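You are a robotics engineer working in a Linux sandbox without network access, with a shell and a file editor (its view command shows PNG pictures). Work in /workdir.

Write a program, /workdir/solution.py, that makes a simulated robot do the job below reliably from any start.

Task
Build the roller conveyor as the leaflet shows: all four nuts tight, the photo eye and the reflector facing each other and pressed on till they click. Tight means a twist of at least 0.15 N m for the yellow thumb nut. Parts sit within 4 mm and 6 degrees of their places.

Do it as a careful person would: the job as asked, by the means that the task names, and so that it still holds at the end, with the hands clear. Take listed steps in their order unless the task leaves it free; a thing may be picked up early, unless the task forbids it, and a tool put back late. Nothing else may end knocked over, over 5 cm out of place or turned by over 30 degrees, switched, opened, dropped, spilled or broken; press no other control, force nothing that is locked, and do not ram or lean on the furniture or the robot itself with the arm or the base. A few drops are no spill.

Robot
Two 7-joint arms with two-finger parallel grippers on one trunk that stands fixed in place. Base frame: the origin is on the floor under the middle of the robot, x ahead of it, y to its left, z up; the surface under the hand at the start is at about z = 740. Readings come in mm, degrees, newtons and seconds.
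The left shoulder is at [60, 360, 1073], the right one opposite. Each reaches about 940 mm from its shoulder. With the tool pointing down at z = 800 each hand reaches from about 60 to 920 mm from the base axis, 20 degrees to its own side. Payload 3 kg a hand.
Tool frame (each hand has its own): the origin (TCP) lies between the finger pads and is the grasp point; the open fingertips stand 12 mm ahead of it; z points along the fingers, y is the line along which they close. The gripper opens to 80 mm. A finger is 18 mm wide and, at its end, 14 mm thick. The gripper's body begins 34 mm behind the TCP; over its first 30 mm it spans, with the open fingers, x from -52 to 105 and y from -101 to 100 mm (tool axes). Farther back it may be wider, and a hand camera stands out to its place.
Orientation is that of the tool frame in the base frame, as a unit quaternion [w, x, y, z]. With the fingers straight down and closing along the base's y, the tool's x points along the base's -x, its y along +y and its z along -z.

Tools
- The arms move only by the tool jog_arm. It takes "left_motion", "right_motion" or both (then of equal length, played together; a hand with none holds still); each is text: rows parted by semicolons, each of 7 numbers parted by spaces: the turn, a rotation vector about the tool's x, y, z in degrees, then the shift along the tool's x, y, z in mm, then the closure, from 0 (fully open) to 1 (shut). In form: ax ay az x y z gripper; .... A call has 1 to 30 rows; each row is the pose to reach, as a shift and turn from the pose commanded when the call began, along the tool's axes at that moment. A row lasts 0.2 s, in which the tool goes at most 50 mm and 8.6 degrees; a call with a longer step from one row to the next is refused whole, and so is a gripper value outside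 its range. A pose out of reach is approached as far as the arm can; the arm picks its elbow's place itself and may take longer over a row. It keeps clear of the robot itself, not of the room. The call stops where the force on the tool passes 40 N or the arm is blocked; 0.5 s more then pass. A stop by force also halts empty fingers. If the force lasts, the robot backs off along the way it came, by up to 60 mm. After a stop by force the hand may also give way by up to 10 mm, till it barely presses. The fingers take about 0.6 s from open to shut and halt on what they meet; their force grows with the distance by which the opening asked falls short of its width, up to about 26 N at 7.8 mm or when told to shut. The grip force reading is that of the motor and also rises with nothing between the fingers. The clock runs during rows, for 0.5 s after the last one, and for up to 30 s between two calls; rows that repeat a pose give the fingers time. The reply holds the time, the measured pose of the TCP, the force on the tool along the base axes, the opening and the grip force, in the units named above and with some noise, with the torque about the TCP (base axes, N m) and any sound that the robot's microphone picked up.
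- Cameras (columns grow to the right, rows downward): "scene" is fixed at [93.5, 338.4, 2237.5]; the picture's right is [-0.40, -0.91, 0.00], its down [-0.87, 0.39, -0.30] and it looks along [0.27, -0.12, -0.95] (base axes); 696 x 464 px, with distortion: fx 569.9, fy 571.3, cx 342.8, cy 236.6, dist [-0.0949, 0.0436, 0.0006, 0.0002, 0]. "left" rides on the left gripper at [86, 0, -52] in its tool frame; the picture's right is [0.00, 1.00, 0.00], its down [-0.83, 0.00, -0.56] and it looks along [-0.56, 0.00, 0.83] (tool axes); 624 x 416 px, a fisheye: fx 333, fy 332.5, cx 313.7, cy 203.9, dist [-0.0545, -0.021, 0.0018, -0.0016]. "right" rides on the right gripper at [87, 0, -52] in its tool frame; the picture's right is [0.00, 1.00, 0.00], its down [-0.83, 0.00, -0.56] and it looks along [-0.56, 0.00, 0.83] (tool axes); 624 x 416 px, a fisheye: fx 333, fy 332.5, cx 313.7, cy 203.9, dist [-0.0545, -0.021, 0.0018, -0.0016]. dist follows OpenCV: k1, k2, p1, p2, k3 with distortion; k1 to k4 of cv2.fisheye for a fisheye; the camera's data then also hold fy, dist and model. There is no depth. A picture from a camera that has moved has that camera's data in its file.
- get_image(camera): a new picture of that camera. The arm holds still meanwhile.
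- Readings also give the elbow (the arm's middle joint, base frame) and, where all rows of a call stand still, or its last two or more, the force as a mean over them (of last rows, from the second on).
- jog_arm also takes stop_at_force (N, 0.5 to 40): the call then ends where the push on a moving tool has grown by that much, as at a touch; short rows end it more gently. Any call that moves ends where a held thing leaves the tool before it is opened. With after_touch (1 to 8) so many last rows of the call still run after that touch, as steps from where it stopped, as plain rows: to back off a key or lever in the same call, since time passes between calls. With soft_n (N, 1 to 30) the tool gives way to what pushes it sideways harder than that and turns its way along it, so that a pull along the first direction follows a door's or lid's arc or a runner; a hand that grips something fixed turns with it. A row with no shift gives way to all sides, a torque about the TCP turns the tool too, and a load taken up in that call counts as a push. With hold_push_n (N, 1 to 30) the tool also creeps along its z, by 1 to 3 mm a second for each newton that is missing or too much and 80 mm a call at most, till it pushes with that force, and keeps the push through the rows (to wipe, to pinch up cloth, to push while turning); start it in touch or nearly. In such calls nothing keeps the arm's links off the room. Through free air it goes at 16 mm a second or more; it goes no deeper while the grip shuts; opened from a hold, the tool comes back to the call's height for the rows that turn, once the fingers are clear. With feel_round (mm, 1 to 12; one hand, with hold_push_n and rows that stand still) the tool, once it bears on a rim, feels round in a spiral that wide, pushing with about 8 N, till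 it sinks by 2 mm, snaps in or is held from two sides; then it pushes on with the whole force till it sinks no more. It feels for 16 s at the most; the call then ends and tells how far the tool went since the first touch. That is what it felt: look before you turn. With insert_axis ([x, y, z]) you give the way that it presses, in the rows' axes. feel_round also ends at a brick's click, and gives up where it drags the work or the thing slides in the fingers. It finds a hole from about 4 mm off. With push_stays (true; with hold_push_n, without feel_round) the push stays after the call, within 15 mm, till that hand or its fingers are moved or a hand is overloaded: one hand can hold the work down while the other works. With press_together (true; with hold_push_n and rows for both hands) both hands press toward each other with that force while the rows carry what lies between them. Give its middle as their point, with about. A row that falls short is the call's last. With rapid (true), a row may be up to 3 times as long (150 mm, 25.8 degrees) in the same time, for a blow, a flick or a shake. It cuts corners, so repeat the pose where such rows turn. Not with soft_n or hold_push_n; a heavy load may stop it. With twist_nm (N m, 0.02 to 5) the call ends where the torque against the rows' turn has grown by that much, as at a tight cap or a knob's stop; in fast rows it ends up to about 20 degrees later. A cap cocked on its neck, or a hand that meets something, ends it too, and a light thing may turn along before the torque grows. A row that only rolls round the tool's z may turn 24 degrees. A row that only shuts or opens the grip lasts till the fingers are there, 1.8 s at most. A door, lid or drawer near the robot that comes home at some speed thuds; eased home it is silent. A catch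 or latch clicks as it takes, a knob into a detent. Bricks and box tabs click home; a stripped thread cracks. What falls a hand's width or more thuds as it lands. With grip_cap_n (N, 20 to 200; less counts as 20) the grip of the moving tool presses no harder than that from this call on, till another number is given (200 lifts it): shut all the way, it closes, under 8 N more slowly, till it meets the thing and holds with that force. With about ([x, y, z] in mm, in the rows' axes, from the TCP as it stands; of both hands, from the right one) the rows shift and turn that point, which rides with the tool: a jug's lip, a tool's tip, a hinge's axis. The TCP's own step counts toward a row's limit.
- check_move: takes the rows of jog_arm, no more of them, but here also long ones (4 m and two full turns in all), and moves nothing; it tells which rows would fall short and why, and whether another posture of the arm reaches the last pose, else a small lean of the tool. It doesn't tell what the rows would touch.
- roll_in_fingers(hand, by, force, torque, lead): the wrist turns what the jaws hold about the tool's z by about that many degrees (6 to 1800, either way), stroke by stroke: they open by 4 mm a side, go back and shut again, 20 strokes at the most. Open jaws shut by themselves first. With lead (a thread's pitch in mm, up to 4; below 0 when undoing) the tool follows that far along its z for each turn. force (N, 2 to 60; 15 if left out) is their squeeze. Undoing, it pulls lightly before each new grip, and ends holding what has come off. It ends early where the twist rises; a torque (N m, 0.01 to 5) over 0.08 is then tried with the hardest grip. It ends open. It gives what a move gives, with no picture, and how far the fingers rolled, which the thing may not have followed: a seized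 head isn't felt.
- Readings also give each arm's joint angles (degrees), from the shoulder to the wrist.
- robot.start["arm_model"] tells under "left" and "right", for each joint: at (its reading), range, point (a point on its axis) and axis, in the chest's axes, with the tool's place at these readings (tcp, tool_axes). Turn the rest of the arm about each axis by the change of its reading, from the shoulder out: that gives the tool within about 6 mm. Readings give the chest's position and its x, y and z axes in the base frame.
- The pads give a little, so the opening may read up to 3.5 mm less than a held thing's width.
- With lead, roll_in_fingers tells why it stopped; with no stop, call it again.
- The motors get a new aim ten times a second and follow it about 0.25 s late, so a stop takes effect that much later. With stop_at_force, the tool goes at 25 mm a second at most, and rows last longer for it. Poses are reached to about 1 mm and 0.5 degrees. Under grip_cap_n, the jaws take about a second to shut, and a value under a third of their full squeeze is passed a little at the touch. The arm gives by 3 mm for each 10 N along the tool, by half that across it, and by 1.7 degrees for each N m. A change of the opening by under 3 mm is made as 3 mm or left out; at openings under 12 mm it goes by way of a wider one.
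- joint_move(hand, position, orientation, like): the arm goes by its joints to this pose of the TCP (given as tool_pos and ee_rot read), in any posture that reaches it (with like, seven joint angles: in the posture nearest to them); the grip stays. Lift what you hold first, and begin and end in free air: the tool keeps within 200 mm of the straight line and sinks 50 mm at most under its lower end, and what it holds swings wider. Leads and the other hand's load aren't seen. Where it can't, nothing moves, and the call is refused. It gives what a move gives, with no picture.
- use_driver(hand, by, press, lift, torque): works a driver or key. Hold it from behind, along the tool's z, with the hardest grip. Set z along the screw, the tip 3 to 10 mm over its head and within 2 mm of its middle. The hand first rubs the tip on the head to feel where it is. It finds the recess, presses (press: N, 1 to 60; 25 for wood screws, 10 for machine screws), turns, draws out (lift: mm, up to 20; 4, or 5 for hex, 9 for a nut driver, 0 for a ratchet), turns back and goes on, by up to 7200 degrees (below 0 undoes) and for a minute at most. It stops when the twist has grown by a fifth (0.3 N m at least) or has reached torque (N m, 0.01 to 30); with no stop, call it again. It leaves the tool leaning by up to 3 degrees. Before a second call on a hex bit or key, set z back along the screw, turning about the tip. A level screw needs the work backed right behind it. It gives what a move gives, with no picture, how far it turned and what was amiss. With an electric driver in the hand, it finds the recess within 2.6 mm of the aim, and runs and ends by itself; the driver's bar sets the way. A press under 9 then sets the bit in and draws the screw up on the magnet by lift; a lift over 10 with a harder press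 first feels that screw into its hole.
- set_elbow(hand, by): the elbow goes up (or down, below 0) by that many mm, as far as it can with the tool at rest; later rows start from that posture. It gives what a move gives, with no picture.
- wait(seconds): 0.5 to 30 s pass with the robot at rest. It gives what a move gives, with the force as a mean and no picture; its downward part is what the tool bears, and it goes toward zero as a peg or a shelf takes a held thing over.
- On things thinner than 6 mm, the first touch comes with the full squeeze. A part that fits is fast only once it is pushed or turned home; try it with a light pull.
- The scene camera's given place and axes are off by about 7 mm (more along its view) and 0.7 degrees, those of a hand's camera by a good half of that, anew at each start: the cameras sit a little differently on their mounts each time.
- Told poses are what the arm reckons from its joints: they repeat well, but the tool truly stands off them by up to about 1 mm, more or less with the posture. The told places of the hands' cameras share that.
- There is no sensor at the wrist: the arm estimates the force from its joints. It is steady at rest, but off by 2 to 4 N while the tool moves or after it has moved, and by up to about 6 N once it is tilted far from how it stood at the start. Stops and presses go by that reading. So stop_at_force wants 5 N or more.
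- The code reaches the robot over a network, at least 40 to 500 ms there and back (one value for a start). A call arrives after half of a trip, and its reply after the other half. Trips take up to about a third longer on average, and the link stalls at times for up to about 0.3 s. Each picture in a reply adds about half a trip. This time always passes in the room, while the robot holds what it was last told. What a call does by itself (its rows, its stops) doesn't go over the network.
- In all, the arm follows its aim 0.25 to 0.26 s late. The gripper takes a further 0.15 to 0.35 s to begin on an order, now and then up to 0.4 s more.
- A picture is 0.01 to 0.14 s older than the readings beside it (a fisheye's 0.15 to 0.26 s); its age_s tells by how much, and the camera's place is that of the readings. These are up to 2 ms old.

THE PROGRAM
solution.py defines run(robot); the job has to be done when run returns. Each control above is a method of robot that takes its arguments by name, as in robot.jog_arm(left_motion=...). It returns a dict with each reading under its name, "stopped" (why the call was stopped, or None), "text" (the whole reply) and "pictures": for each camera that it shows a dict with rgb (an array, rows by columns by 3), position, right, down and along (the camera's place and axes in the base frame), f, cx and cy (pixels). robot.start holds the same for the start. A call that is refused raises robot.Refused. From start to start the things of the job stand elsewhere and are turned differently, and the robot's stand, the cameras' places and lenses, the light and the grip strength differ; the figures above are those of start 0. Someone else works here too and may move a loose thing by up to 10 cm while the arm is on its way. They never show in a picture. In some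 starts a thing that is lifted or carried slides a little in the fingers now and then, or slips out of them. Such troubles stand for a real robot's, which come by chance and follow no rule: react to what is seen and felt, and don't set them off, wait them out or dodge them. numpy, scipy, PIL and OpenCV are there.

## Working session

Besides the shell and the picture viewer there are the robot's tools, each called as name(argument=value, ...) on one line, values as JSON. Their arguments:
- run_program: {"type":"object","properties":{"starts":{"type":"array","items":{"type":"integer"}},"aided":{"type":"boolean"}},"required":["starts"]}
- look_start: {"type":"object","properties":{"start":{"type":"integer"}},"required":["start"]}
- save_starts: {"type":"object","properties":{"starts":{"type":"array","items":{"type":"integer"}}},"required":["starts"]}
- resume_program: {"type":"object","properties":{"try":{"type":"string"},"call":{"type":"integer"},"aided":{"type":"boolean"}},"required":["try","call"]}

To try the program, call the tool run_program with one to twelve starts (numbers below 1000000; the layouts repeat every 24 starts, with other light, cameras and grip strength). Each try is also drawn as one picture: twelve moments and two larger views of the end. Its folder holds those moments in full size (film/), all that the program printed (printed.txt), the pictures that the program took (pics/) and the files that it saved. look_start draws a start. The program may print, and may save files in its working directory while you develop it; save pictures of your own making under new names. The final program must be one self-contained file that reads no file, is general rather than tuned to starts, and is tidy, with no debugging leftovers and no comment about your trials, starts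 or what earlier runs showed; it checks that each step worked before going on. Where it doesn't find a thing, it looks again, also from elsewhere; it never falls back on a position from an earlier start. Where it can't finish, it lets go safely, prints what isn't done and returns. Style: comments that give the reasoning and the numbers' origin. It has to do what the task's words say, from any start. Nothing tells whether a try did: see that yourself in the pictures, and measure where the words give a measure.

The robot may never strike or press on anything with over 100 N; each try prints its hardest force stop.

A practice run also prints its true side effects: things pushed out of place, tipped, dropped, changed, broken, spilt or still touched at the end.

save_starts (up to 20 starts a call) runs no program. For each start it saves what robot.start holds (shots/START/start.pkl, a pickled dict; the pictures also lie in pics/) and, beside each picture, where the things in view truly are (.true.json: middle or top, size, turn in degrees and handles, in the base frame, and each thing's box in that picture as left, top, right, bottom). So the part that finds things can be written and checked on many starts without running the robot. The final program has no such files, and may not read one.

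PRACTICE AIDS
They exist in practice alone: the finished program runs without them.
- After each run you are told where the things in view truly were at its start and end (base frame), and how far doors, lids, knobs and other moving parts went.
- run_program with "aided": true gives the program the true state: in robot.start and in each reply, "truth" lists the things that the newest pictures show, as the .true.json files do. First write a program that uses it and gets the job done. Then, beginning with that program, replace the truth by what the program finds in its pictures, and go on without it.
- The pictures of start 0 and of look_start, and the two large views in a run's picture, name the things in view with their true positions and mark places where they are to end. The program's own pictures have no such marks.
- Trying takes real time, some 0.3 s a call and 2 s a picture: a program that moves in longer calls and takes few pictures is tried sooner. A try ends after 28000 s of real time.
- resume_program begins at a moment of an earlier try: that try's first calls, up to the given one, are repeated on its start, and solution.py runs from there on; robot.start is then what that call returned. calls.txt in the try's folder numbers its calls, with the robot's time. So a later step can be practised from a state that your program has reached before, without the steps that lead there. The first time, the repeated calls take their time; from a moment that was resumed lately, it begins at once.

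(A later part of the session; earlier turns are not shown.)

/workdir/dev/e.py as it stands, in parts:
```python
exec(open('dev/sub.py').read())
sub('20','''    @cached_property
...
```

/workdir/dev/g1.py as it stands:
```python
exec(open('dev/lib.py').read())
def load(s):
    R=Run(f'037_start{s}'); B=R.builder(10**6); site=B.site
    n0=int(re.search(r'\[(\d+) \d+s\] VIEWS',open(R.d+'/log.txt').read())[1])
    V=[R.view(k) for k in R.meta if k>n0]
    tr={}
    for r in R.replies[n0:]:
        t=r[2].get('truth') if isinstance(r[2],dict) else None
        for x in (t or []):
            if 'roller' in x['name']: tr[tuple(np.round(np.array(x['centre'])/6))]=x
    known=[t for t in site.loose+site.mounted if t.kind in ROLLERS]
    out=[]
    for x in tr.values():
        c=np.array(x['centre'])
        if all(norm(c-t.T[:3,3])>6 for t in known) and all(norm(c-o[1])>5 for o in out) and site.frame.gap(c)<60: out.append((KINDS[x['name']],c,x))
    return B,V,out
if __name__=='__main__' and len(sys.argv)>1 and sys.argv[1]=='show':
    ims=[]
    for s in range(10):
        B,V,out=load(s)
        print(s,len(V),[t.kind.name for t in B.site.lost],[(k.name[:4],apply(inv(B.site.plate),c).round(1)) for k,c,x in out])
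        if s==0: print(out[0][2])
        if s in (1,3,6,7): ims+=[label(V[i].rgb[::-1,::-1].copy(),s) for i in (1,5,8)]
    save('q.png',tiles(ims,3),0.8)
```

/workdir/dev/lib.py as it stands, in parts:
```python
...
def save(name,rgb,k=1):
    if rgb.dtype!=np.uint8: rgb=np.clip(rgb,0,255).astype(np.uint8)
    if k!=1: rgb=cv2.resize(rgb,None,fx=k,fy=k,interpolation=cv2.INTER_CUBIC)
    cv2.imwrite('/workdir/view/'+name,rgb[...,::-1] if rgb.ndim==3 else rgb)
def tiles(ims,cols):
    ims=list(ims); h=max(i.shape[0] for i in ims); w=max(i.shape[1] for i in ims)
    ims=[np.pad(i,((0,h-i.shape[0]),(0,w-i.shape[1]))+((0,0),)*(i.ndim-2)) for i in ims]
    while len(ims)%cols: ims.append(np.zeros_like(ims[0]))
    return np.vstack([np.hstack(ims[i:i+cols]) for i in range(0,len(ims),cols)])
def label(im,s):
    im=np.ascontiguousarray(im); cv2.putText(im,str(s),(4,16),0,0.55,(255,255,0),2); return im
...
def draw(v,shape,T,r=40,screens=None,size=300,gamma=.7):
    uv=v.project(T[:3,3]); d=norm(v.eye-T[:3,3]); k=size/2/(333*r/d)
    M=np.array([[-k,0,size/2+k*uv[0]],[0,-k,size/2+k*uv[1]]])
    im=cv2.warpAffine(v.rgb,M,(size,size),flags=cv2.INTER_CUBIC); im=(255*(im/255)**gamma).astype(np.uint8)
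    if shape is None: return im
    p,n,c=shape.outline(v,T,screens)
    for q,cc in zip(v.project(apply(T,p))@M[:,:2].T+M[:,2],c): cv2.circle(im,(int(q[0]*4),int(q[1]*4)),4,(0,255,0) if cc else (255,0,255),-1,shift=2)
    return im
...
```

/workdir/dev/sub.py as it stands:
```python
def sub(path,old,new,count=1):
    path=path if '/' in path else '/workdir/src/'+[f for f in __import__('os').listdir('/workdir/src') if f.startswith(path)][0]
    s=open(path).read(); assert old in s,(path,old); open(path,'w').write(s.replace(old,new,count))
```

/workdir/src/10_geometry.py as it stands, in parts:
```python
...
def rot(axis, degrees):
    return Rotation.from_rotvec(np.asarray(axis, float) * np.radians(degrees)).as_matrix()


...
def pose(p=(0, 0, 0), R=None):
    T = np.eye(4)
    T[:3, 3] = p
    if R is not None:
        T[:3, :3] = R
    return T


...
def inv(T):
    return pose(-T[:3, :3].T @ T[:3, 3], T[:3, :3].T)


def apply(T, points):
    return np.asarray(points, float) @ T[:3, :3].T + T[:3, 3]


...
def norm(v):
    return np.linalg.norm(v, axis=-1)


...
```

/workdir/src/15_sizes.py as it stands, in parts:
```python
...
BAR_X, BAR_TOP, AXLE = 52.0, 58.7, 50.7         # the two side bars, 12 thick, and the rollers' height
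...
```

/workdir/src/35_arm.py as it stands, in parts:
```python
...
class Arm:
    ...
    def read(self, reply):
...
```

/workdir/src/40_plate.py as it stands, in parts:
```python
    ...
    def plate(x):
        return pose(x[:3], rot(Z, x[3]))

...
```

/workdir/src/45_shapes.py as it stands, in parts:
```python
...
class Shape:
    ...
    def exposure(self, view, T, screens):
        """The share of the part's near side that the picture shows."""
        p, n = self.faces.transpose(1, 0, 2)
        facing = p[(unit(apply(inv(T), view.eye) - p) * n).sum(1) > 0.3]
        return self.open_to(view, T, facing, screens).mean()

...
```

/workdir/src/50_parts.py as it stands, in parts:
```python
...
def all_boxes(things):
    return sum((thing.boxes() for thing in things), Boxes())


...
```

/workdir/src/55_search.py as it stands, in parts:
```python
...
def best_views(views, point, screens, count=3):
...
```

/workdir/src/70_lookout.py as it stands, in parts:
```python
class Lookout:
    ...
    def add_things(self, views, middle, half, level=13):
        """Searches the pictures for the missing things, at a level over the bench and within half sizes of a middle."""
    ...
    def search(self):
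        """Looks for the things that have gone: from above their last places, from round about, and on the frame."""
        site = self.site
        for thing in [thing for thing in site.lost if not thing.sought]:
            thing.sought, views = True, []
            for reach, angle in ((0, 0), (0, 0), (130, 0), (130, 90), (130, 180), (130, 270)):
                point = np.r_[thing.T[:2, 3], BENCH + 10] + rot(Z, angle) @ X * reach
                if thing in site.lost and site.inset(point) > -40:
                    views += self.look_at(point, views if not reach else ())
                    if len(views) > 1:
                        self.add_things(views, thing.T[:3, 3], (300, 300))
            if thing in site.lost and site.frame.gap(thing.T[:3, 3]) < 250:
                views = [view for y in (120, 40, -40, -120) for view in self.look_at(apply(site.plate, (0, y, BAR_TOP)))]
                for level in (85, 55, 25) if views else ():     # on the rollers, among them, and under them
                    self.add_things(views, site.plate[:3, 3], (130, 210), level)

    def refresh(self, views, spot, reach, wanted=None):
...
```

```bash
cd /workdir && cat dev/e_drop.py dev/stress.py dev/trace.py dev/build.py; cat dev/s3.py dev/p1.py
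```

```text
def experiment(B):
    dice = np.random.default_rng(int(abs(TAP.start['left_tool_pos'][0] * 1000 + TAP.start['right_tool_pos'][1] * 77)))
    site, P = B.site, B.planner
    persist(B.lookout.take_bearings); persist(B.lookout.take_stock)
    def truth(reply, p):
        ts = reply.get('truth') or []
        ts = ts['things'] if isinstance(ts, dict) else ts
        return ts
    def drag(thing, mode):
        way = level_frame(thing.T)[:3, 0]; top = apply(thing.T, thing.kind.corners)[:, 2].max()
        obs = site.obstacles(thing)
        for way in (way, -way):
            if thing.kind.shape.boxes.clearance(np.array([shifted(thing.T, 40 * way)]), obs)[0] > 5 and site.inset(thing.T[:3, 3] + 40 * way) > 60: break
        else: return False
        H = np.array([pose((*(thing.T[:2, 3] + way[:2] * 25 * (thing.kind in ROLLERS)), top + 12), hand_down(heading(way) + a)) for a in (0, 180)])
        c = np.array([P.effort(a, H) for a in B.arms]); c[:, (hand_boxes(0).clearance(H, obs) < 5) | (hand_boxes(0).clearance(shifted_all(H, 40 * way), obs) < 5)] = np.inf
        if not np.isfinite(c).any(): return False
        a, k = np.unravel_index(c.argmin(), c.shape); arm, hand = B.arms[a], H[k]
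        B.pilot.travel(arm, shifted(hand, 40 * Z)); arm.fingers(0); arm.move(shifted(hand, 5 * Z)); f0 = arm.force
        T0 = thing.T
        if mode == 0:
            st = arm.lower(hand[2, 3] - 3, 6, 10); z = arm.T[2, 3] - hand[2, 3]; f1 = arm.force - f0
            arm.glide(shifted(arm.aim, -1.5 * Z), 10); f2 = arm.force - f0
            s2 = arm.glide(shifted(arm.aim, 40 * way), 20, stop_at_force=15)
        else:
            st = arm.lower(hand[2, 3] + 1, 6, 10); z = arm.T[2, 3] - hand[2, 3]; f1 = f2 = arm.force - f0
            s2 = arm.glide(shifted(arm.aim, 40 * way), 15, hold_push_n=5); arm.resync()
        f3 = arm.force - f0; z2 = arm.T[2, 3] - hand[2, 3]
        arm.move(shifted(arm.aim, 90 * Z))
        v = arm.look()
        best = max((settle_on(thing.kind, shifted(T0, d * way), [v], site.things(thing), 6.0, 0.4) for d in range(0, 41, 8)), key=lambda f: f[1])
        log('DRAG', thing.kind.name, 'mode', mode, 'touch %.1f end %.1f' % (z, z2), bool(st), f1, f2, f3, s2, 'went', apply(inv(pose(T0[:3, 3], rot(Z, heading(way)))), best[0][:3, 3]), '%.1f %.2f' % (apart(best[0], T0)[1], best[1]))
        thing.T = best[0]; return True
    for kinds in (ROLLERS, (NUT, EYE, REFLECTOR)):
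        ts = [t for t in site.loose if t.kind in kinds and laid_flat(t.kind, t.T) is not None and t.T[2, 3] < 755]
        try: any(drag(ts[i], int(dice.integers(2))) for i in dice.permutation(len(ts)))
        except Setback as e: log('drag setback', e)
    n = int(dice.integers(0, 6)); tasks = site.empty_seats()
    for task in tasks[:n]: B.fill(*task)
    class Dropped(Exception): pass
    def dropping(arm, target):
        kind = arm.load.kind
        hand = target @ inv(arm.grip); first = arm.T.copy(); turn = turn_vector(hand[:3, :3] @ first[:3, :3].T)
        for _ in range(300):
            share = dice.uniform(0.0, 0.97); p = first[:3, 3] + share * (hand - first)[:3, 3] + dice.normal(0, 12, 3)
            if (np.abs(apply(inv(site.plate), p))[:2] > (95, 178)).any(): continue
            R = rot(X, dice.uniform(-12, 12)) @ rot(Y, dice.uniform(-12, 12)) @ rot(turn, share) @ first[:3, :3]
            poses = np.array([pose((*p[:2], z), R) for z in range(860, 981, 20)])
            ok = (arm.body().clearance(poses, site.obstacles(arm.load)) > 19) & (P.effort(arm, poses) < 4)
            if ok.any(): break
        B.carry(arm, poses[ok.argmax()])
        log('DROP', kind.name, apply(inv(site.plate), arm.T[:3, 3]), 'yaw %.0f' % heading((arm.T @ arm.grip)[:3, 0]))
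        arm.fingers(arm.width + 25); arm.load.T = arm.T; site.strike_off(arm.load); arm.load.sought = True; arm.load = None
        raise Dropped()
    B.offer = dropping
    for task in tasks[n:n + 3]:
        try: B.fill(*task)
        except Dropped: pass
    snapshot(); log('VIEWS')
    for y in (120, 40, -40, -120): B.lookout.look_at(apply(site.plate, (0, y, BAR_TOP)))
    for s in (-1, 1):
        for y in (110, 0, -110)[::s]: B.lookout.look_at(apply(site.plate, (40 * s, y, 12)), (), 250, unit(Z + 0.8 * s * X))
    snapshot()
    B.stand_down()
BUDGET = 1900
def experiment(B):
    dice = np.random.default_rng(int(abs(TAP.start['left_tool_pos'][0] * 1000 + TAP.start['right_tool_pos'][1] * 77)))
    plan = {(BLUE_ROLLER, 1) if dice.random() < 0.25 else (GREY_ROLLER, int(dice.integers(1, 7))), (RAIL, int(dice.integers(1, 3))), (NUT, int(dice.integers(1, 5))), (STOP, 1), (SENSORS[dice.integers(2)], 1)}
    counts, offer = Counter(), B.offer
    def dropping(arm, target):
        kind = arm.load.kind; counts[kind] += 1
        if (kind, counts[kind]) not in plan: return offer(arm, target)
        hand = target @ inv(arm.grip)
        for _ in range(40):
            share = dice.uniform(0.1, 0.9); p = arm.T[:3, 3] + share * (hand - arm.T)[:3, 3]
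            R = rot(X, dice.uniform(-35, 35)) @ rot(Y, dice.uniform(-35, 35)) @ (arm.T if dice.random() < 0.5 else hand)[:3, :3]
            poses = np.array([pose((*p[:2], z), R) for z in range(860, 981, 20)])
            ok = (arm.body().clearance(poses, B.site.obstacles(arm.load)) > 19) & (B.planner.effort(arm, poses) < 4)
            if ok.any() and B.site.inset(p) > 90: break
        else: return offer(arm, target)
        B.carry(arm, poses[ok.argmax()])
        log('DROP', kind.name, at(arm.T), 'plate', apply(inv(B.site.plate), arm.T[:3, 3]))
        arm.fingers(arm.width + 25); arm.fingers(0)
        raise Setback('dropped on purpose')
    B.offer = dropping
    persist(B.lookout.take_bearings); persist(B.lookout.take_stock)
    for task in B.site.empty_seats():
        if task[0] is NUT and sum(t.kind is RAIL for t in B.site.mounted) < 2: continue
        try: B.fill(*task)
        except GivenUp: pass
    B.stand_down()


# ---- development tracing ----
import pickle, time, os, sys, traceback, io
np.set_printoptions(suppress=True, precision=1, linewidth=200)
cv2.setNumThreads(1)
KINDS = {k.name: k for k in PARTS + (TRAY,)}
class Tap:
    def __init__(s, robot):
        s.r, s.start, s.Refused, s.n, s.truth, s.t = robot, robot.start, robot.Refused, 0, {}, 0
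        s.f = open('replies.pkl', 'wb'); s.keep('start', {}, robot.start)
    def keep(s, name, args, o):
        if isinstance(o, dict):
            s.t = o.get('t', s.t)
            o = dict(o, pictures={k: {a: b for a, b in v.items() if a != 'rgb'} for k, v in o['pictures'].items()})
        pickle.dump((name, args, o), s.f); s.f.flush()
    def __getattr__(s, name):
        def call(**a):
            s.n += 1
            if s.n > BUDGET: raise RuntimeError('call budget spent')
            try: o = getattr(s.r, name)(**a)
            except s.Refused as e:
                log('REFUSED', name, e); s.keep(name, a, str(e)); raise
            s.keep(name, a, o)
            heard = [l for l in o['text'].split('\n') if l.startswith('heard')]
            if heard or (o['stopped'] and 'as much as was asked' not in o['stopped']): log('  !', name, (o['stopped'] or '')[:150], *heard)
            return o
        return call
TAP = None; B = None; LOG = None; BUDGET = 1450
def log(*a): print(f'[{TAP.n if TAP else 0} {TAP.t if TAP else 0:.0f}s]', *a, flush=True, file=LOG)
def six(T): return np.r_[T[:3, 3], turn_vector(T[:3, :3])]
def at(T): return '(%.0f,%.0f,%.0f)' % tuple(T[:3, 3])
def wrap_method(cls, name, before=None, after=None):
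    f = getattr(cls, name)
    def g(*a, **k):
        c = before(*a, **k) if before else None
        r = f(*a, **k)
        if after: after(r, c, *a, **k)
        return r
    setattr(cls, name, g)
class Pick(pickle.Pickler):
    def persistent_id(s, o):
        return ('kind', o.name) if isinstance(o, Kind) else ('robot',) if isinstance(o, Tap) else None
class Unpick(pickle.Unpickler):
    def persistent_load(s, i): return KINDS[i[1]] if i[0] == 'kind' else TAP
    def find_class(s, m, n): return globals()[n] if m in ('<run_path>', '__main__', 'builtins') and n in globals() else super().find_class(m, n)
def snapshot():
    site = B.site
    d = {k: (v.items if isinstance(v, Boxes) else v) for k, v in vars(site).items() if k not in ('loose', 'mounted', 'lost', 'doubts', 'steps')}
    things = lambda ts: [dict(vars(t), kind=t.kind.name) for t in ts]
    arms = [{k: v for k, v in vars(a).items() if k not in ('robot', 'kin', 'reply', 'load')} | {'load': site.loose.index(a.load) if a.load in site.loose else None} for a in B.arms]
    with open('snaps.pkl', 'ab') as f:
        pickle.dump(dict(n=TAP.n, site=d, loose=things(site.loose), mounted=things(site.mounted), lost=things(site.lost), arms=arms), f)
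def keep_view(r, c, arm):
    r.n = TAP.n; r.side = arm.side
    with open('views.pkl', 'ab') as f: pickle.dump(dict(n=TAP.n, side=arm.side, T=r.T, tool=r.tool, opening=r.opening, neutral=r.neutral, grip=arm.grip if arm.load else None, load=arm.load and arm.load.kind.name), f)
wrap_method(Arm, 'look', after=keep_view)
def stock(r, c, self, *a): log('  missing', {k.name: n for k, n in self.site.missing().items() if n}, 'cpu %.0f' % time.process_time())
wrap_method(Lookout, 'add_things', lambda self, *a, **k: snapshot(), lambda r, c, self, *a, **k: stock(r, c, self))
wrap_method(Lookout, 'identify', after=lambda r, c, self, *a: setattr(self, 'last', r))
def admitted(r, c, self, kind, *a):
    T, score = self.last
    new = len(self.site.loose) > c[0]
    if new: t = self.site.loose[-1]; t.score = score; log('  found', kind.name, at(t.T), '%.0f' % heading(level_frame(t.T)[:3, 0]), 'up', t.T[2, :3], '%.2f' % score, 'checked' * (TAP.n > c[1]))
    elif TAP.n > c[1]: log('  rejected', kind.name, at(T), '%.2f' % score)
wrap_method(Lookout, 'admit', lambda self, *a: (len(self.site.loose), TAP.n), admitted)
wrap_method(Lookout, 'calibrate', after=lambda r, c, self, arm, side: log('calib', arm.side, six(inv(arm.told_mount) @ arm.mount), arm.bias, self.site.plate[:3, 3]))
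wrap_method(Lookout, 'measure_bench', after=lambda r, c, self, v: log('bench', apply(inv(self.site.plate), self.site.bench[0][:3, 3]), self.site.bench[1]))
def refreshed(r, c, self, views, *a):
    for t, T in c:
        if t not in self.site.loose: log('  gone', t.kind.name, at(T))
        elif apart(t.T, T)[0] > 1.5 or apart(t.T, T)[1] > 2: log('  refit', t.kind.name, at(T), (t.T - T)[:3, 3], '%.1f' % apart(t.T, T)[1])
wrap_method(Lookout, 'refresh', lambda self, *a: [(t, t.T) for t in self.site.loose], refreshed)
wrap_method(Lookout, 'sight_load', lambda self, arm, v: arm.grip, lambda r, c, self, arm, v: log('  load' if r else '  LOAD UNSEEN', (arm.grip - c)[:3, 3], turn_vector(arm.grip[:3, :3] @ c[:3, :3].T)))
wrap_method(Lookout, 'sight_frame', after=lambda r, c, self, v, o: r is o and log('  frame not registered'))
wrap_method(Lookout, 'sight_seat', after=lambda r, c, self, t, *a: log('  seat', t.kind.name, (r[0] - t.T)[:3, 3], turn_vector(r[0][:3, :3] @ t.T[:3, :3].T), '%.2f' % r[1]))
wrap_method(Builder, 'pick', lambda self, m: log('PICK', m.arm.side, m.thing.kind.name, at(m.thing.T), '->', 'other hand' if isinstance(m, Handover) else at(m.target), 'lean %.0f cost %.1f cpu %.0f' % (lean(m.take), m.cost, time.process_time())))
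wrap_method(Builder, 'push', lambda self, m: log('PUSH', m.arm.side, m.thing.kind.name, at(m.thing.T), m.stroke, 'lean %.0f cost %.1f cpu %.0f' % (lean(m.start), m.cost, time.process_time())))
def wrap_static(cls, name, after):
    f = getattr(cls, name)
    def g(*a, **k):
        r = f(*a, **k); after(r, *a, **k); return r
    setattr(cls, name, staticmethod(g))
wrap_static(Builder, 'engage', lambda r, arm, hand: log('  insert', r, (arm.T - hand)[:3, 3], 'F', arm.force, 'stop' if arm.reply['stopped'] else ''))
wrap_static(Builder, 'tighten', lambda r, arm: log('  tight', r, at(arm.T)))
wrap_method(Arm, 'feel_in', lambda self, f: self.T, lambda r, c, self, f: log('  felt', (self.T - c)[:3, 3], self.force, self.reply['stopped']))
wrap_method(Arm, 'wring', after=lambda r, c, self: log('  twist %.2f' % r))
wrap_method(Builder, 'put_down', lambda self, arm, T: log('  put down at', at(T)))
_fill = Builder.fill
def fill(self, *a):
    try: _fill(self, *a)
    except GivenUp as e:
        log('GIVEN UP', e); FAILS.append(str(e))
        raise
FAILS = []; Builder.fill = fill
wrap_method(Builder, 'recover', lambda self: snapshot())
_run = run
def run(robot):
    global TAP, B, LOG
    LOG = open('log.txt', 'w'); out, sys.stdout = sys.stdout, LOG
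    TAP = Tap(robot)
    if RESUME:
        g = dict(globals()); exec('import glob,json,re\nnp.set_printoptions' + open('/workdir/dev/lib.py').read().split('np.set_printoptions')[1], g)
        old = g['Run'](RESUME[0]); B = old.builder(RESUME[1]); TAP.n = RESUME[1]; open('origin.txt', 'w').write(old.d.split('/')[-1])
        for a in B.arms:
            a.robot = TAP
            if B.n != RESUME[1]: a.read([r[2] for r in old.replies[:RESUME[1] + 1] if r and 'left_ee_rot' in r[2]][-1]); a.aim = a.T.copy(); a.load = None
        B.lookout.take_bearings = lambda: None; B.site.steps = leaflet_steps([5, 7], 1)
        stock0 = B.lookout.take_stock; B.lookout.take_stock = lambda *a: a and stock0(*a)
    else: B = Builder(TAP)
    try:
        if MODE == 'survey':
            steps = B.lookout.take_bearings(); B.lookout.take_stock(); snapshot()
        elif MODE == 'full':
            cls = Builder; globals()['Builder'] = lambda r: B
            _run(TAP)
        else: experiment(B)
    except Exception: traceback.print_exc(file=sys.stdout)
    log('end cpu %.0f' % time.process_time())
    sys.stdout = out; L = open('log.txt').read().split('\n')
    print('mounted', len(B.site.mounted), 'setbacks', sum(l.startswith('Trying') for l in L), FAILS, '|', ' | '.join(l[:100] for l in L[-4:-1] if not l.startswith('[') or 'end cpu' in l))
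import glob,sys
mode=sys.argv[1] if len(sys.argv)>1 else 'final'
s='\n\n'.join(open(f).read().strip('\n')+'\n' for f in sorted(glob.glob('/workdir/src/[0-9]*.py')))
s=s.replace('"""\n\n\nfrom collections','"""\nfrom collections',1)
if mode!='final':
    s="import os\nos.environ['OMP_NUM_THREADS']=os.environ['OPENBLAS_NUM_THREADS']='1'\n"+s+f"\nMODE={mode!r}\nRESUME={(sys.argv[2],int(sys.argv[3])) if len(sys.argv)>3 else None!r}\n"+open('/workdir/dev/trace.py').read()
if mode.endswith('.py'): s+='\n'+open(mode).read()
compile(s,'solution.py','exec')
open('/workdir/solution.py','w').write(s); print(len(s.split('\n')),'lines')
exec(open('dev/s1.py').read().split("if len(sys.argv)>1")[0])
for run in sys.argv[1:]:
    t=time.time()
    try: B,V,rec=replay(run)
    except Exception as e: print(run,'ERR',repr(e)); continue
    site=B.site
    bad=[(k.name,round(s,2)) for k,T,s in rec if s<0.72]
    print(run,'missing',{k.name:c for k,c in site.missing().items() if c},'tries',len(rec),'weak',bad,'%.0fs'%(time.time()-t),flush=True)
exec(open('/workdir/dev/lib.py').read())
W=pickle.load(open('/workdir/dev/w2.pkl','rb'))
COL={'blue roller':(40,80,255),'grey roller':(150,150,150),'guide rail':(255,255,255),'thumb nut':(255,220,0),'end stop':(255,0,0),'photo eye':(0,0,0),'reflector':(255,130,0),'tray':(190,140,80)}
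def topview(site,k=0.5):
    im=np.full((int(720*k),int(1220*k),3),(70,110,140),np.uint8); P=site.plate
    def put(bx,c):
        for B,h in bx.items:
            p=apply(inv(P),apply(B,h*CORNERS)); uv=np.c_[610-p[:,1],430-p[:,0]]*k
            cv2.fillConvexPoly(im,cv2.convexHull((uv*8).astype(np.int32)),c,cv2.LINE_AA,3)
    f=site.frame; put(Boxes(f.items[:1]),(110,120,110)); put(Boxes(f.items[1:]),(200,200,200)); put(site.tall,(220,215,200))
    for t in sorted(site.loose+site.mounted,key=lambda t:t.kind is not TRAY): put(t.kind.shape.boxes.moved(t.T),COL[t.kind.name])
    return im
def make(s):
    r,th=W[s]; R=Run(r); B=R.builder(R.snaps[0]['n']); B.site.loose=[Thing(KINDS[n],T) for n,T in th]; return B
def simulate(s,stop=None):
    B=make(s); site=B.site; out=[]; t0=time.time(); extra=[0]
    at=lambda T: '(%.0f,%.0f)'%tuple(apply(inv(site.plate),T[:3,3])[:2])
    def perform(m,seat=None):
        tag=m.thing.kind.name.replace(' roller','').split()[-1]
        if seat is not None:
            if m.cost>5: out.append(f'{tag}:{m.arm.side[0]}{m.cost:.0f}')
            site.loose.remove(m.thing); site.mounted.append(Thing(m.thing.kind,site.plate@seat)); return
        extra[0]+=1
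        if isinstance(m,Push):
            out.append(f'[push {tag}{at(m.thing.T)} {norm(m.stroke):.0f}@{heading(m.stroke):.0f} c{m.cost:.0f}]'); m.thing.T=shifted(m.thing.T,m.stroke-3*unit(m.stroke))
        else:
            out.append(f'[{tag}{at(m.thing.T)}>{at(m.target)} c{m.cost:.0f}]'); m.thing.T=m.target
    def loud(m,seat=None):
        perform(m,seat)
        if LOUD: print('%.0fs'%(time.time()-t0),m.thing.kind.name,'mount %.0f'%m.cost if seat is not None else out[-1],flush=True)
    B.perform=loud; fails=[]
    for kind,seats in leaflet_steps([5,7],1):
        for seat in seats:
            try: B.fill(kind,seat,seats)
            except GivenUp as e:
                t=[t for t in site.loose if t.kind is kind]; out.append('FAIL '+kind.name+''.join(at(x.T) for x in t)); fails.append(kind.name)
                if stop: return B,seat
                site.loose.remove(t[0])
    print(s,'%.0fs'%(time.time()-t0),extra[0],fails,' '.join(out) if fails or VERBOSE else '',flush=True)
    return B,None
VERBOSE=LOUD=False
#MAIN
if 1:
    args=sys.argv[1:]; VERBOSE='v' in args; LOUD='l' in args; args=[a for a in args if a not in 'vl']; L=sorted(W)
    for s in (L[0::2] if args==['a'] else L[1::2] if args==['b'] else map(int,args)): simulate(s)
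```

```bash
cd /workdir && cat dev/slips.py; export OMP_NUM_THREADS=1; timeout 300 python dev/slips.py 2>&1 | tail -50
```

```text
exec(open('dev/lib.py').read())
for d in sorted(glob.glob('runs/*_start*')):
    if not glob.glob(d+'/log.txt') or glob.glob(d+'/origin.txt') or d[5:8] in ('031',): continue
    L=open(d+'/log.txt').read().split('\n')
    pl=None
    for i,l in enumerate(L):
        m=re.search(r'calib right .*\[\s*([-\d.]+)\s+([-\d.]+)\s+([-\d.]+)\s*\]$',l)
        if m: pl=np.array([float(x) for x in m.groups()])
        if '!' in l and 'left the tool' in l and pl is not None:
            pk=[x for x in L[:i] if 'PICK' in x]
            if not pk: continue
            kind=re.search(r'PICK (\w+) (.*?) \(',pk[-1])
            n=int(re.match(r'\[(\d+)',l)[1])
            rep=records(d+'/replies.pkl')[n][2]
            p=np.array(rep[kind[1]+'_tool_pos'])-pl
            f=[x for x in L[i:] if 'found '+kind[2] in x]
            f=re.search(r'found .*?\((.*?)\)(.*)',f[0]) if f else None
            print(d[5:],kind[2],'hand',p.round(),'->',(np.array(eval(f[1]))-pl).round() if f else None, f[2] if f else '', '|', 'built' if any('is built' in x for x in L) else 'NOT')
021_start0 blue roller hand [ 29. 336. 149.] -> [ 28. 338.   8.]  0 up [ 0. -0.  1.] 0.80 | NOT
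025_start37 thumb nut hand [ 54. -97. 117.] -> None  | NOT
025_start38 thumb nut hand [ 53. -98. 129.] -> [ 137. -248.   -3.]  -0 up [0. 0. 1.] 0.99 | NOT
025_start38 thumb nut hand [-180.   76.   20.] -> [ 137. -248.   -3.]  -0 up [0. 0. 1.] 0.99 | NOT
025_start38 thumb nut hand [ 135. -255.  109.] -> [ 137. -248.   -3.]  -0 up [0. 0. 1.] 0.99 | NOT
025_start38 thumb nut hand [-61. 179. 132.] -> [-67. 201.  -3.]  -0 up [0. 0. 1.] 0.98 | NOT
025_start39 thumb nut hand [ 52. -97. 121.] -> None  | NOT
025_start40 guide rail hand [-190.   39.  108.] -> [-187.   14.   -3.]  88 up [0. 0. 1.] 0.99 | NOT
025_start40 thumb nut hand [-53. 131. 121.] -> [-274.  -66.   -3.]  -0 up [0. 0. 1.] 0.57 | NOT
025_start41 grey roller hand [ 94. 220. 103.] -> [ 82. 205.  -0.]  20 up [0. 0. 1.] 0.90 | NOT
025_start42 thumb nut hand [-52. 131. 122.] -> [-279.  -34.   -3.]  0 up [0. 0. 1.] 0.62 | NOT
025_start42 thumb nut hand [-52. -99. 124.] -> [-342. -216.   -3.]  0 up [0. 0. 1.] 0.63 | NOT
025_start44 thumb nut hand [ 53. 131. 122.] -> [-165.  268.   -3.]  -0 up [0. 0. 1.] 1.00 | NOT
025_start44 thumb nut hand [ 52. -98. 124.] -> None  | NOT
025_start46 thumb nut hand [ 53. 132. 118.] -> [-280. -429.    1.]  -0 up [-1.  0.  0.] 0.61 | NOT
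025_start46 thumb nut hand [ 52. -96. 122.] -> [-280. -429.    1.]  -0 up [-1.  0.  0.] 0.61 | NOT
025_start46 thumb nut hand [-52. 130. 122.] -> [155. 152.  -3.]  0 up [0. 0. 1.] 0.62 | NOT
025_start47 blue roller hand [ 103. -468.  109.] -> [ 137. -508.   -0.]  41 up [0. 0. 1.] 0.75 | NOT
025_start47 thumb nut hand [ 53. 129. 123.] -> [148. 205.  -3.]  -0 up [0. 0. 1.] 0.73 | NOT
025_start48 thumb nut hand [ 54. 130. 126.] -> [-181.   75.   -3.]  -0 up [0. 0. 1.] 0.96 | NOT
025_start48 thumb nut hand [-179.   75.   51.] -> [-181.   75.   -3.]  -0 up [0. 0. 1.] 0.96 | NOT
025_start48 thumb nut hand [ 144. -234.  150.] -> [ 144. -228.   -3.]  -0 up [0. 0. 1.] 0.98 | NOT
034_start106 blue roller hand [ 11. 351.  33.] -> [ 11. 351.   8.]  -1 up [0. 0. 1.] 0.79  | NOT
034_start106 grey roller hand [-140.  325.  110.] -> [-136.  327.   -0.]  64 up [-0.  0.  1.] 0.84  | NOT
034_start106 grey roller hand [-136.  327.  109.] -> [-153.  328.   -0.]  66 up [-0.  0.  1.] 0.86  | NOT
034_start106 photo eye hand [-108.  280.   59.] -> [-73. 256.   1.]  179 up [-0. -1.  0.] 0.94  | NOT
034_start107 guide rail hand [-53.  55. 136.] -> None  | NOT
034_start64 blue roller hand [-229.  392.   97.] -> [-231.  392.   -0.]  94 up [-0.  0.  1.] 0.80  | NOT
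034_start64 thumb nut hand [128. 276. 108.] -> [147. 295.  -3.]  0 up [0. 0. 1.] 0.92  | NOT
034_start64 end stop hand [-180.   -1.   76.] -> [-170.  -19.   -1.]  25 up [0. 1. 0.] 0.89  | NOT
034_start96 guide rail hand [-218.   83.  110.] -> [-221.  118.   -4.]  87 up [0. 0. 1.] 0.89  | NOT
034_start99 grey roller hand [ -40. -451.  110.] -> [ -29. -453.   -0.]  91 up [ 0. -0.  1.] 0.88  | NOT
034_start99 photo eye hand [-162.   54.  150.] -> [-149.   24.    1.]  -2 up [-0. -1.  0.] 0.96  | NOT
035_start111 grey roller hand [107. 494. 110.] -> [139. 508.  -0.]  109 up [-0.  0.  1.] 0.82  | NOT
035_start112 blue roller hand [-204.  309.  110.] -> [-244.  311.   -0.]  91 up [0. 0. 1.] 0.80  | built
035_start113 guide rail hand [-125.  203.  109.] -> [-122.  154.   -3.]  90 up [0. 0. 1.] 0.97  | built
035_start114 grey roller hand [  55. -268.  138.] -> [  28. -213.   -0.]  24 up [ 0. -0.  1.] 0.87  | built
035_start116 grey roller hand [154. 306. 189.] -> [174. 326.  -0.]  135 up [-0. -0.  1.] 0.85  | built
036_start120 grey roller hand [190. 420.  24.] -> [190. 418.  -0.]  75 up [ 0. -0.  1.] 0.84  | built
036_start127 grey roller hand [-52. 113. 151.] -> [   2. -160.    8.]  -0 up [0. 0. 1.] 0.80  | NOT
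036_start127 guide rail hand [-166.   61.  114.] -> [-169.   29.   -4.]  93 up [0. 0. 1.] 0.94  | NOT
037_start1 grey roller hand [-143. -410.  109.] -> [-153. -422.   -0.]  155 up [ 0. -0.  1.] 0.85  | NOT
037_start1 grey roller hand [-153. -423.  110.] -> [-143. -402.   -0.]  151 up [ 0. -0.  1.] 0.79  | NOT
```

```bash
cd /workdir && export OMP_NUM_THREADS=1; timeout 500 python dev/g1.py show 2>&1 | tail -20; ls runs | tail -30 | tr '\n' ' '
```

```text
0 10 ['blue roller', 'blue roller', 'grey roller'] [('grey', array([  -2.4, -133.5,   58.7])), ('blue', array([ -1.6, 172.5,  12.7])), ('blue', array([ 130.6, -145.4,    6.7]))]
{'name': 'grey roller', 'centre': [563.0, -78.0, 810.0], 'size': [22.0, 114.0, 22.0], 'yaw': 107.0, 'tilt': 18, 'foot_top_z': [790.0, 829.0]}
1 10 ['grey roller', 'grey roller', 'grey roller'] [('grey', array([-46.1,  33.7,  12.7])), ('grey', array([-128.2, -182.3,   -0.3])), ('grey', array([ 2.9, 56.7, 12.7]))]
2 10 ['blue roller', 'blue roller', 'grey roller'] [('grey', array([-4.9, 37.5, 65.7])), ('blue', array([-34.7, -57.6,  12.7])), ('blue', array([ 57.3, -83.4,  12.7]))]
3 10 ['grey roller', 'grey roller', 'grey roller'] [('grey', array([  0.4, 115.7,  56.7])), ('grey', array([17.4, 71.7, 12.7])), ('grey', array([ -30.7, -105.3,   72.7])), ('grey', array([ 60.4, 102.7,  12.7]))]
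4 10 ['blue roller', 'blue roller', 'grey roller'] [('blue', array([-55.8, -39.8,  12.7])), ('grey', array([ -27.6, -113.7,   12.7])), ('blue', array([ -43.3, -211.7,   -0.3]))]
5 10 ['blue roller', 'blue roller', 'grey roller'] [('grey', array([ 38.9, 117.6,  12.7])), ('blue', array([29.8, 10.6, 12.7])), ('blue', array([   0.8, -152.4,   50.7])), ('grey', array([ 44.9, 119.6,  12.7]))]
6 10 ['grey roller', 'grey roller', 'grey roller'] [('grey', array([-12.8, -22.3,  65.7])), ('grey', array([-0.9, 43.7, 12.7]))]
7 10 ['grey roller', 'grey roller', 'grey roller'] [('grey', array([ -0.4, -21.3,  61.7])), ('grey', array([ 4.6, 70.7, 34.7])), ('grey', array([ -38.4, -123.3,   12.7])), ('grey', array([11.6, 74.7, 12.7]))]
8 10 ['blue roller', 'blue roller', 'grey roller'] [('grey', array([ 33.2, -97.1,  12.7])), ('blue', array([ -17.7, -147.1,   12.7]))]
9 10 ['grey roller', 'grey roller', 'grey roller'] [('grey', array([-24.9, 137.8,  12.7])), ('grey', array([-64.9,  41.8,  12.7])), ('grey', array([ 109. , -171.2,   -0.3]))]
035_start110 035_start111 035_start112 035_start113 035_start114 035_start115 035_start116 035_start117 035_start118 035_start119 036_start120 036_start121 036_start122 036_start123 036_start124 036_start125 036_start126 036_start127 036_start128 036_start136 037_start0 037_start1 037_start2 037_start3 037_start4 037_start5 037_start6 037_start7 037_start8 037_start9 
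```

```bash
cd /workdir && export OMP_NUM_THREADS=1; cat > dev/g3.py <<'E'
exec(open('dev/g1.py').read().split("if __name__")[0])
ims=[]
for a in sys.argv[1:]:
    s,x,y=map(int,a.split(','))
    B,V,out=load(s); site=B.site; screens=site.frame+site.tall+all_boxes(site.mounted)
    k,c,t=min(out,key=lambda o:norm(apply(inv(site.plate),o[1])[:2]-(x,y)))
    T=pose(c,rot(Z,t['yaw']+90)); print(t)
    ex=[k.shape.exposure(v,T,screens) for v in V]; print(np.round(ex,2))
    for i in np.argsort(ex)[::-1][:4]:
        ims.append(label(draw(V[i],None,T,80,screens,330),f'{s} v{i} {ex[i]:.2f}'))
save('q.png',tiles(ims,4))
E
python dev/g3.py 1,-46,34 3,60,103 7,-38,-123
```

```text
{'name': 'grey roller', 'centre': [568.0, 39.0, 764.0], 'size': [22.0, 114.0, 22.0], 'yaw': -156.0, 'tilt': 162, 'foot_top_z': [750.0, 778.0]}
[0.45 0.39 0.26 0.26 0.45 0.35 0.42 0.43 0.22 0.27]
{'name': 'grey roller', 'centre': [575.0, 108.0, 764.0], 'size': [22.0, 114.0, 22.0], 'yaw': 35.0, 'tilt': 38, 'foot_top_z': [748.0, 779.0]}
[0.7  0.7  0.56 0.2  0.39 0.51 0.51 0.58 0.5  0.44]
{'name': 'grey roller', 'centre': [477.0, -118.0, 764.0], 'size': [22.0, 114.0, 22.0], 'yaw': 31.0, 'tilt': 160, 'foot_top_z': [750.0, 778.0]}
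[0.16 0.25 0.43 0.49 0.68 0.16 0.15 0.15 0.15 0.44]
```

View /workdir/view/q.png

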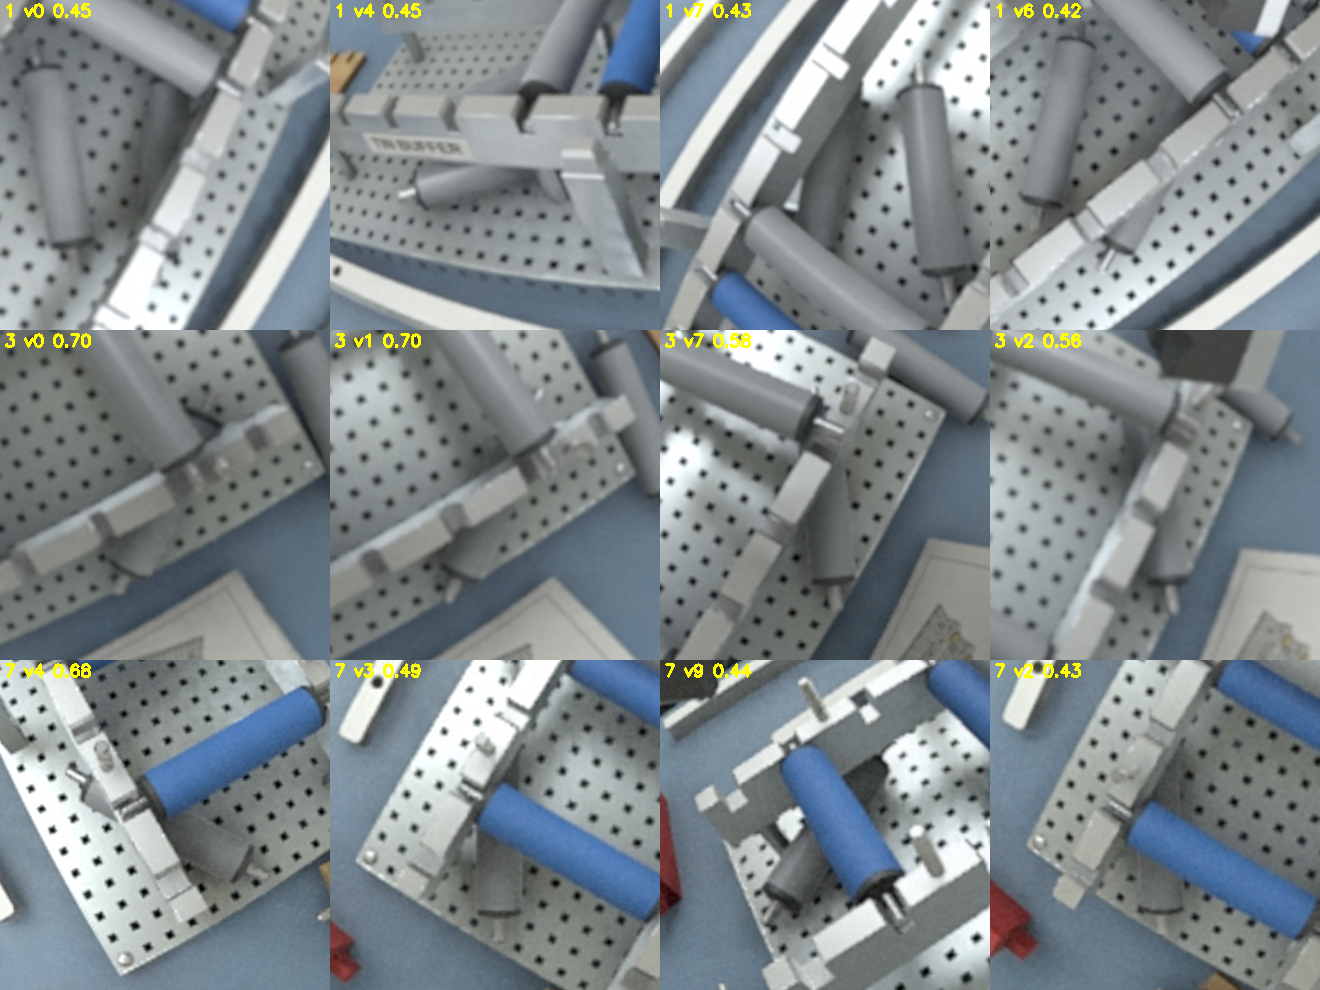

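```bash
cd /workdir && export OMP_NUM_THREADS=1; python - <<'E'
exec(open('dev/sub.py').read())
sub('dev/g1.py',"for r in R.replies[n0:]:\n        t=r[2].get('truth') if isinstance(r[2],dict) else None","for r in R.replies[n0+1:]:\n        t=r[2].get('truth') if r[0]=='get_image' else None")
E
cat > dev/g4.py <<'E'
exec(open('dev/g1.py').read().split("if __name__")[0])
def run(s):
    B,V,out=load(s); site=B.site; L=B.lookout; t0=time.time()
    n=len(site.loose); rec=[]
    def look_at(point,earlier=(),distance=0,facing=None):
        rest=[v for v in V if v not in earlier]
        return best_views(rest,point,site.frame+all_boxes(site.mounted),1)
    L.look_at=look_at
    ident=L.identify
    def spy(kind,spot,*a):
        T,sc=ident(kind,spot,*a); rec.append((kind,spot,T,sc)); return T,sc
    L.identify=spy
    L.search_frame(V)
    rel=lambda p: apply(inv(site.plate),p).round(0)
    print('start',s,'%.0fs'%(time.time()-t0),'tries',len(rec))
    new=site.loose[n:]
    for k,c,x in out:
        m=[t for t in new if t.kind is k and norm(t.T[:3,3]-c)<14]
        near=[(round(float(norm(T[:3,3]-c)),1),round(sc,2)) for kk,sp,T,sc in rec if kk is k and norm(sp[:2,3]-c[:2])<35]
        print('   ',k.name,rel(c),'OK %.1f'%norm(m[0].T[:3,3]-c) if m else 'MISSED',near)
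        if m: new.remove(m[0])
    for t in new: print('    FALSE',t.kind.name,rel(t.T[:3,3]),[round(sc,2) for kk,sp,T,sc in rec if T is t.T])
    print('    best wrong',sorted([(round(sc,2),tuple(rel(T[:3,3]).tolist())) for kk,sp,T,sc in rec if all(norm(T[:3,3]-c)>14 for k,c,x in out)])[::-1][:3],flush=True)
for s in map(int,sys.argv[1:]): run(s)
E
python - <<'E'
exec(open('dev/sub.py').read())
sub('70',"""                views = [view for y in (120, 40, -40, -120) for view in self.look_at(apply(site.plate, (0, y, BAR_TOP)))]
                for level in (85, 55, 25) if views else ():     # on the rollers, among them, and under them
                    self.add_things(views, site.plate[:3, 3], (130, 210), level)
""","""                self.search_frame()

    def search_frame(self, views=None):
        site = self.site
        for level in (24, 64, 78, 46):      # on the plate, on the bars, on the rollers, and leaning between them
            self.add_things(views, site.plate[:3, 3], (130, 210), level)
""")
E
(python dev/g4.py 0 1 2 3 4 > /tmp/a.txt 2>&1 &  python dev/g4.py 5 6 7 8 9 > /tmp/b.txt 2>&1; wait); cat /tmp/a.txt /tmp/b.txt
```

```text
start 0 5s tries 5
    grey roller [  -2. -133.   59.] OK 1.8 [(1.9, np.float64(0.81)), (1.8, np.float64(0.8))]
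    blue roller [ -2. 173.  13.] OK 0.4 [(0.4, np.float64(0.78))]
    blue roller [ 131. -145.    7.] OK 2.0 [(2.2, np.float64(0.85)), (2.0, np.float64(0.83))]
    best wrong []
start 1 9s tries 6
    grey roller [-46.  34.  13.] MISSED []
    grey roller [-128. -182.   -0.] OK 1.7 [(1.7, np.float64(0.81))]
    grey roller [ 3. 57. 13.] OK 1.2 [(1.2, np.float64(0.8))]
    best wrong [(np.float64(0.62), (73.0, 100.0, 39.0)), (np.float64(0.55), (73.0, 90.0, 38.0)), (0.0, (111.0, 104.0, -0.0))]
start 2 10s tries 7
    grey roller [-5. 37. 66.] OK 0.6 [(0.9, np.float64(0.85)), (0.6, np.float64(0.84))]
    blue roller [-35. -58.  13.] OK 0.7 [(0.7, np.float64(0.79))]
    blue roller [ 57. -83.  13.] MISSED [(0.7, np.float64(0.69)), (0.9, np.float64(0.66)), (0.7, np.float64(0.71)), (0.9, np.float64(0.66))]
    best wrong []
start 3 15s tries 9
    grey roller [  0. 116.  57.] OK 0.4 [(44.5, np.float64(0.57)), (43.5, np.float64(0.6)), (33.4, np.float64(0.59)), (46.7, np.float64(0.64)), (0.5, np.float64(0.76)), (0.4, np.float64(0.76))]
    grey roller [ 60. 103.  13.] MISSED []
    grey roller [ -31. -105.   73.] MISSED []
    best wrong [(np.float64(0.64), (6.0, 130.0, 13.0)), (np.float64(0.6), (-7.0, 119.0, 14.0)), (np.float64(0.59), (3.0, 127.0, 25.0))]
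start 4 5s tries 4
    blue roller [-56. -40.  13.] MISSED [(0.4, np.float64(0.7)), (0.5, np.float64(0.66))]
    grey roller [ -28. -114.   13.] OK 0.6 [(0.6, np.float64(0.82))]
    blue roller [ -43. -212.   -0.] OK 0.4 [(0.4, np.float64(0.77))]
    best wrong []
start 5 6s tries 4
    grey roller [ 45. 120.  13.] OK 0.4 [(0.4, np.float64(0.77))]
    blue roller [30. 11. 13.] OK 0.4 [(0.4, np.float64(0.73))]
    blue roller [   1. -152.   51.] OK 2.2 [(1.5, np.float64(0.71)), (2.2, np.float64(0.72))]
    best wrong []
start 6 9s tries 5
    grey roller [-13. -22.  66.] OK 1.5 [(45.8, np.float64(0.56)), (37.6, np.float64(0.81)), (1.4, np.float64(0.85)), (1.5, np.float64(0.82))]
    grey roller [-1. 44. 13.] OK 0.3 [(0.3, np.float64(0.8))]
    FALSE grey roller [ -8. -16.  29.] [np.float64(0.81)]
    best wrong [(np.float64(0.81), (-8.0, -16.0, 29.0)), (np.float64(0.56), (-7.0, -16.0, 21.0))]
start 7 11s tries 9
    grey roller [ -0. -21.  62.] OK 0.8 [(51.0, np.float64(0.62)), (50.0, np.float64(0.59)), (51.4, np.float64(0.68)), (50.0, np.float64(0.7)), (1.1, np.float64(0.85)), (0.8, np.float64(0.83))]
    grey roller [12. 75. 13.] OK 0.3 [(0.3, np.float64(0.89)), (30.4, np.float64(0.58)), (22.8, np.float64(0.57))]
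    grey roller [ -38. -123.   13.] MISSED []
    best wrong [(np.float64(0.7), (9.0, -18.0, 13.0)), (np.float64(0.68), (10.0, -10.0, 13.0)), (np.float64(0.62), (-9.0, -15.0, 12.0))]
start 8 7s tries 5
    grey roller [ 33. -97.  13.] OK 0.9 [(0.9, np.float64(0.66)), (0.9, np.float64(0.72))]
    blue roller [ -18. -147.   13.] OK 1.4 [(1.4, np.float64(0.79)), (0.6, 0.0)]
    best wrong [(0.0, (-22.0, 193.0, -0.0))]
start 9 15s tries 11
    grey roller [-27. 142.  13.] OK 0.2 [(3.8, np.float64(0.65)), (0.3, np.float64(0.69)), (14.8, np.float64(0.56)), (10.5, np.float64(0.47)), (0.2, np.float64(0.73))]
    grey roller [-65.  42.  13.] OK 1.6 [(1.6, np.float64(0.78))]
    grey roller [ 109. -171.   -0.] OK 0.9 [(0.9, np.float64(0.83)), (47.9, np.float64(0.46)), (16.6, 0.0), (0.9, 0.0)]
    best wrong [(np.float64(0.56), (-16.0, 152.0, 11.0)), (np.float64(0.46), (93.0, -157.0, 43.0)), (0.0, (102.0, -164.0, 12.0))]
```

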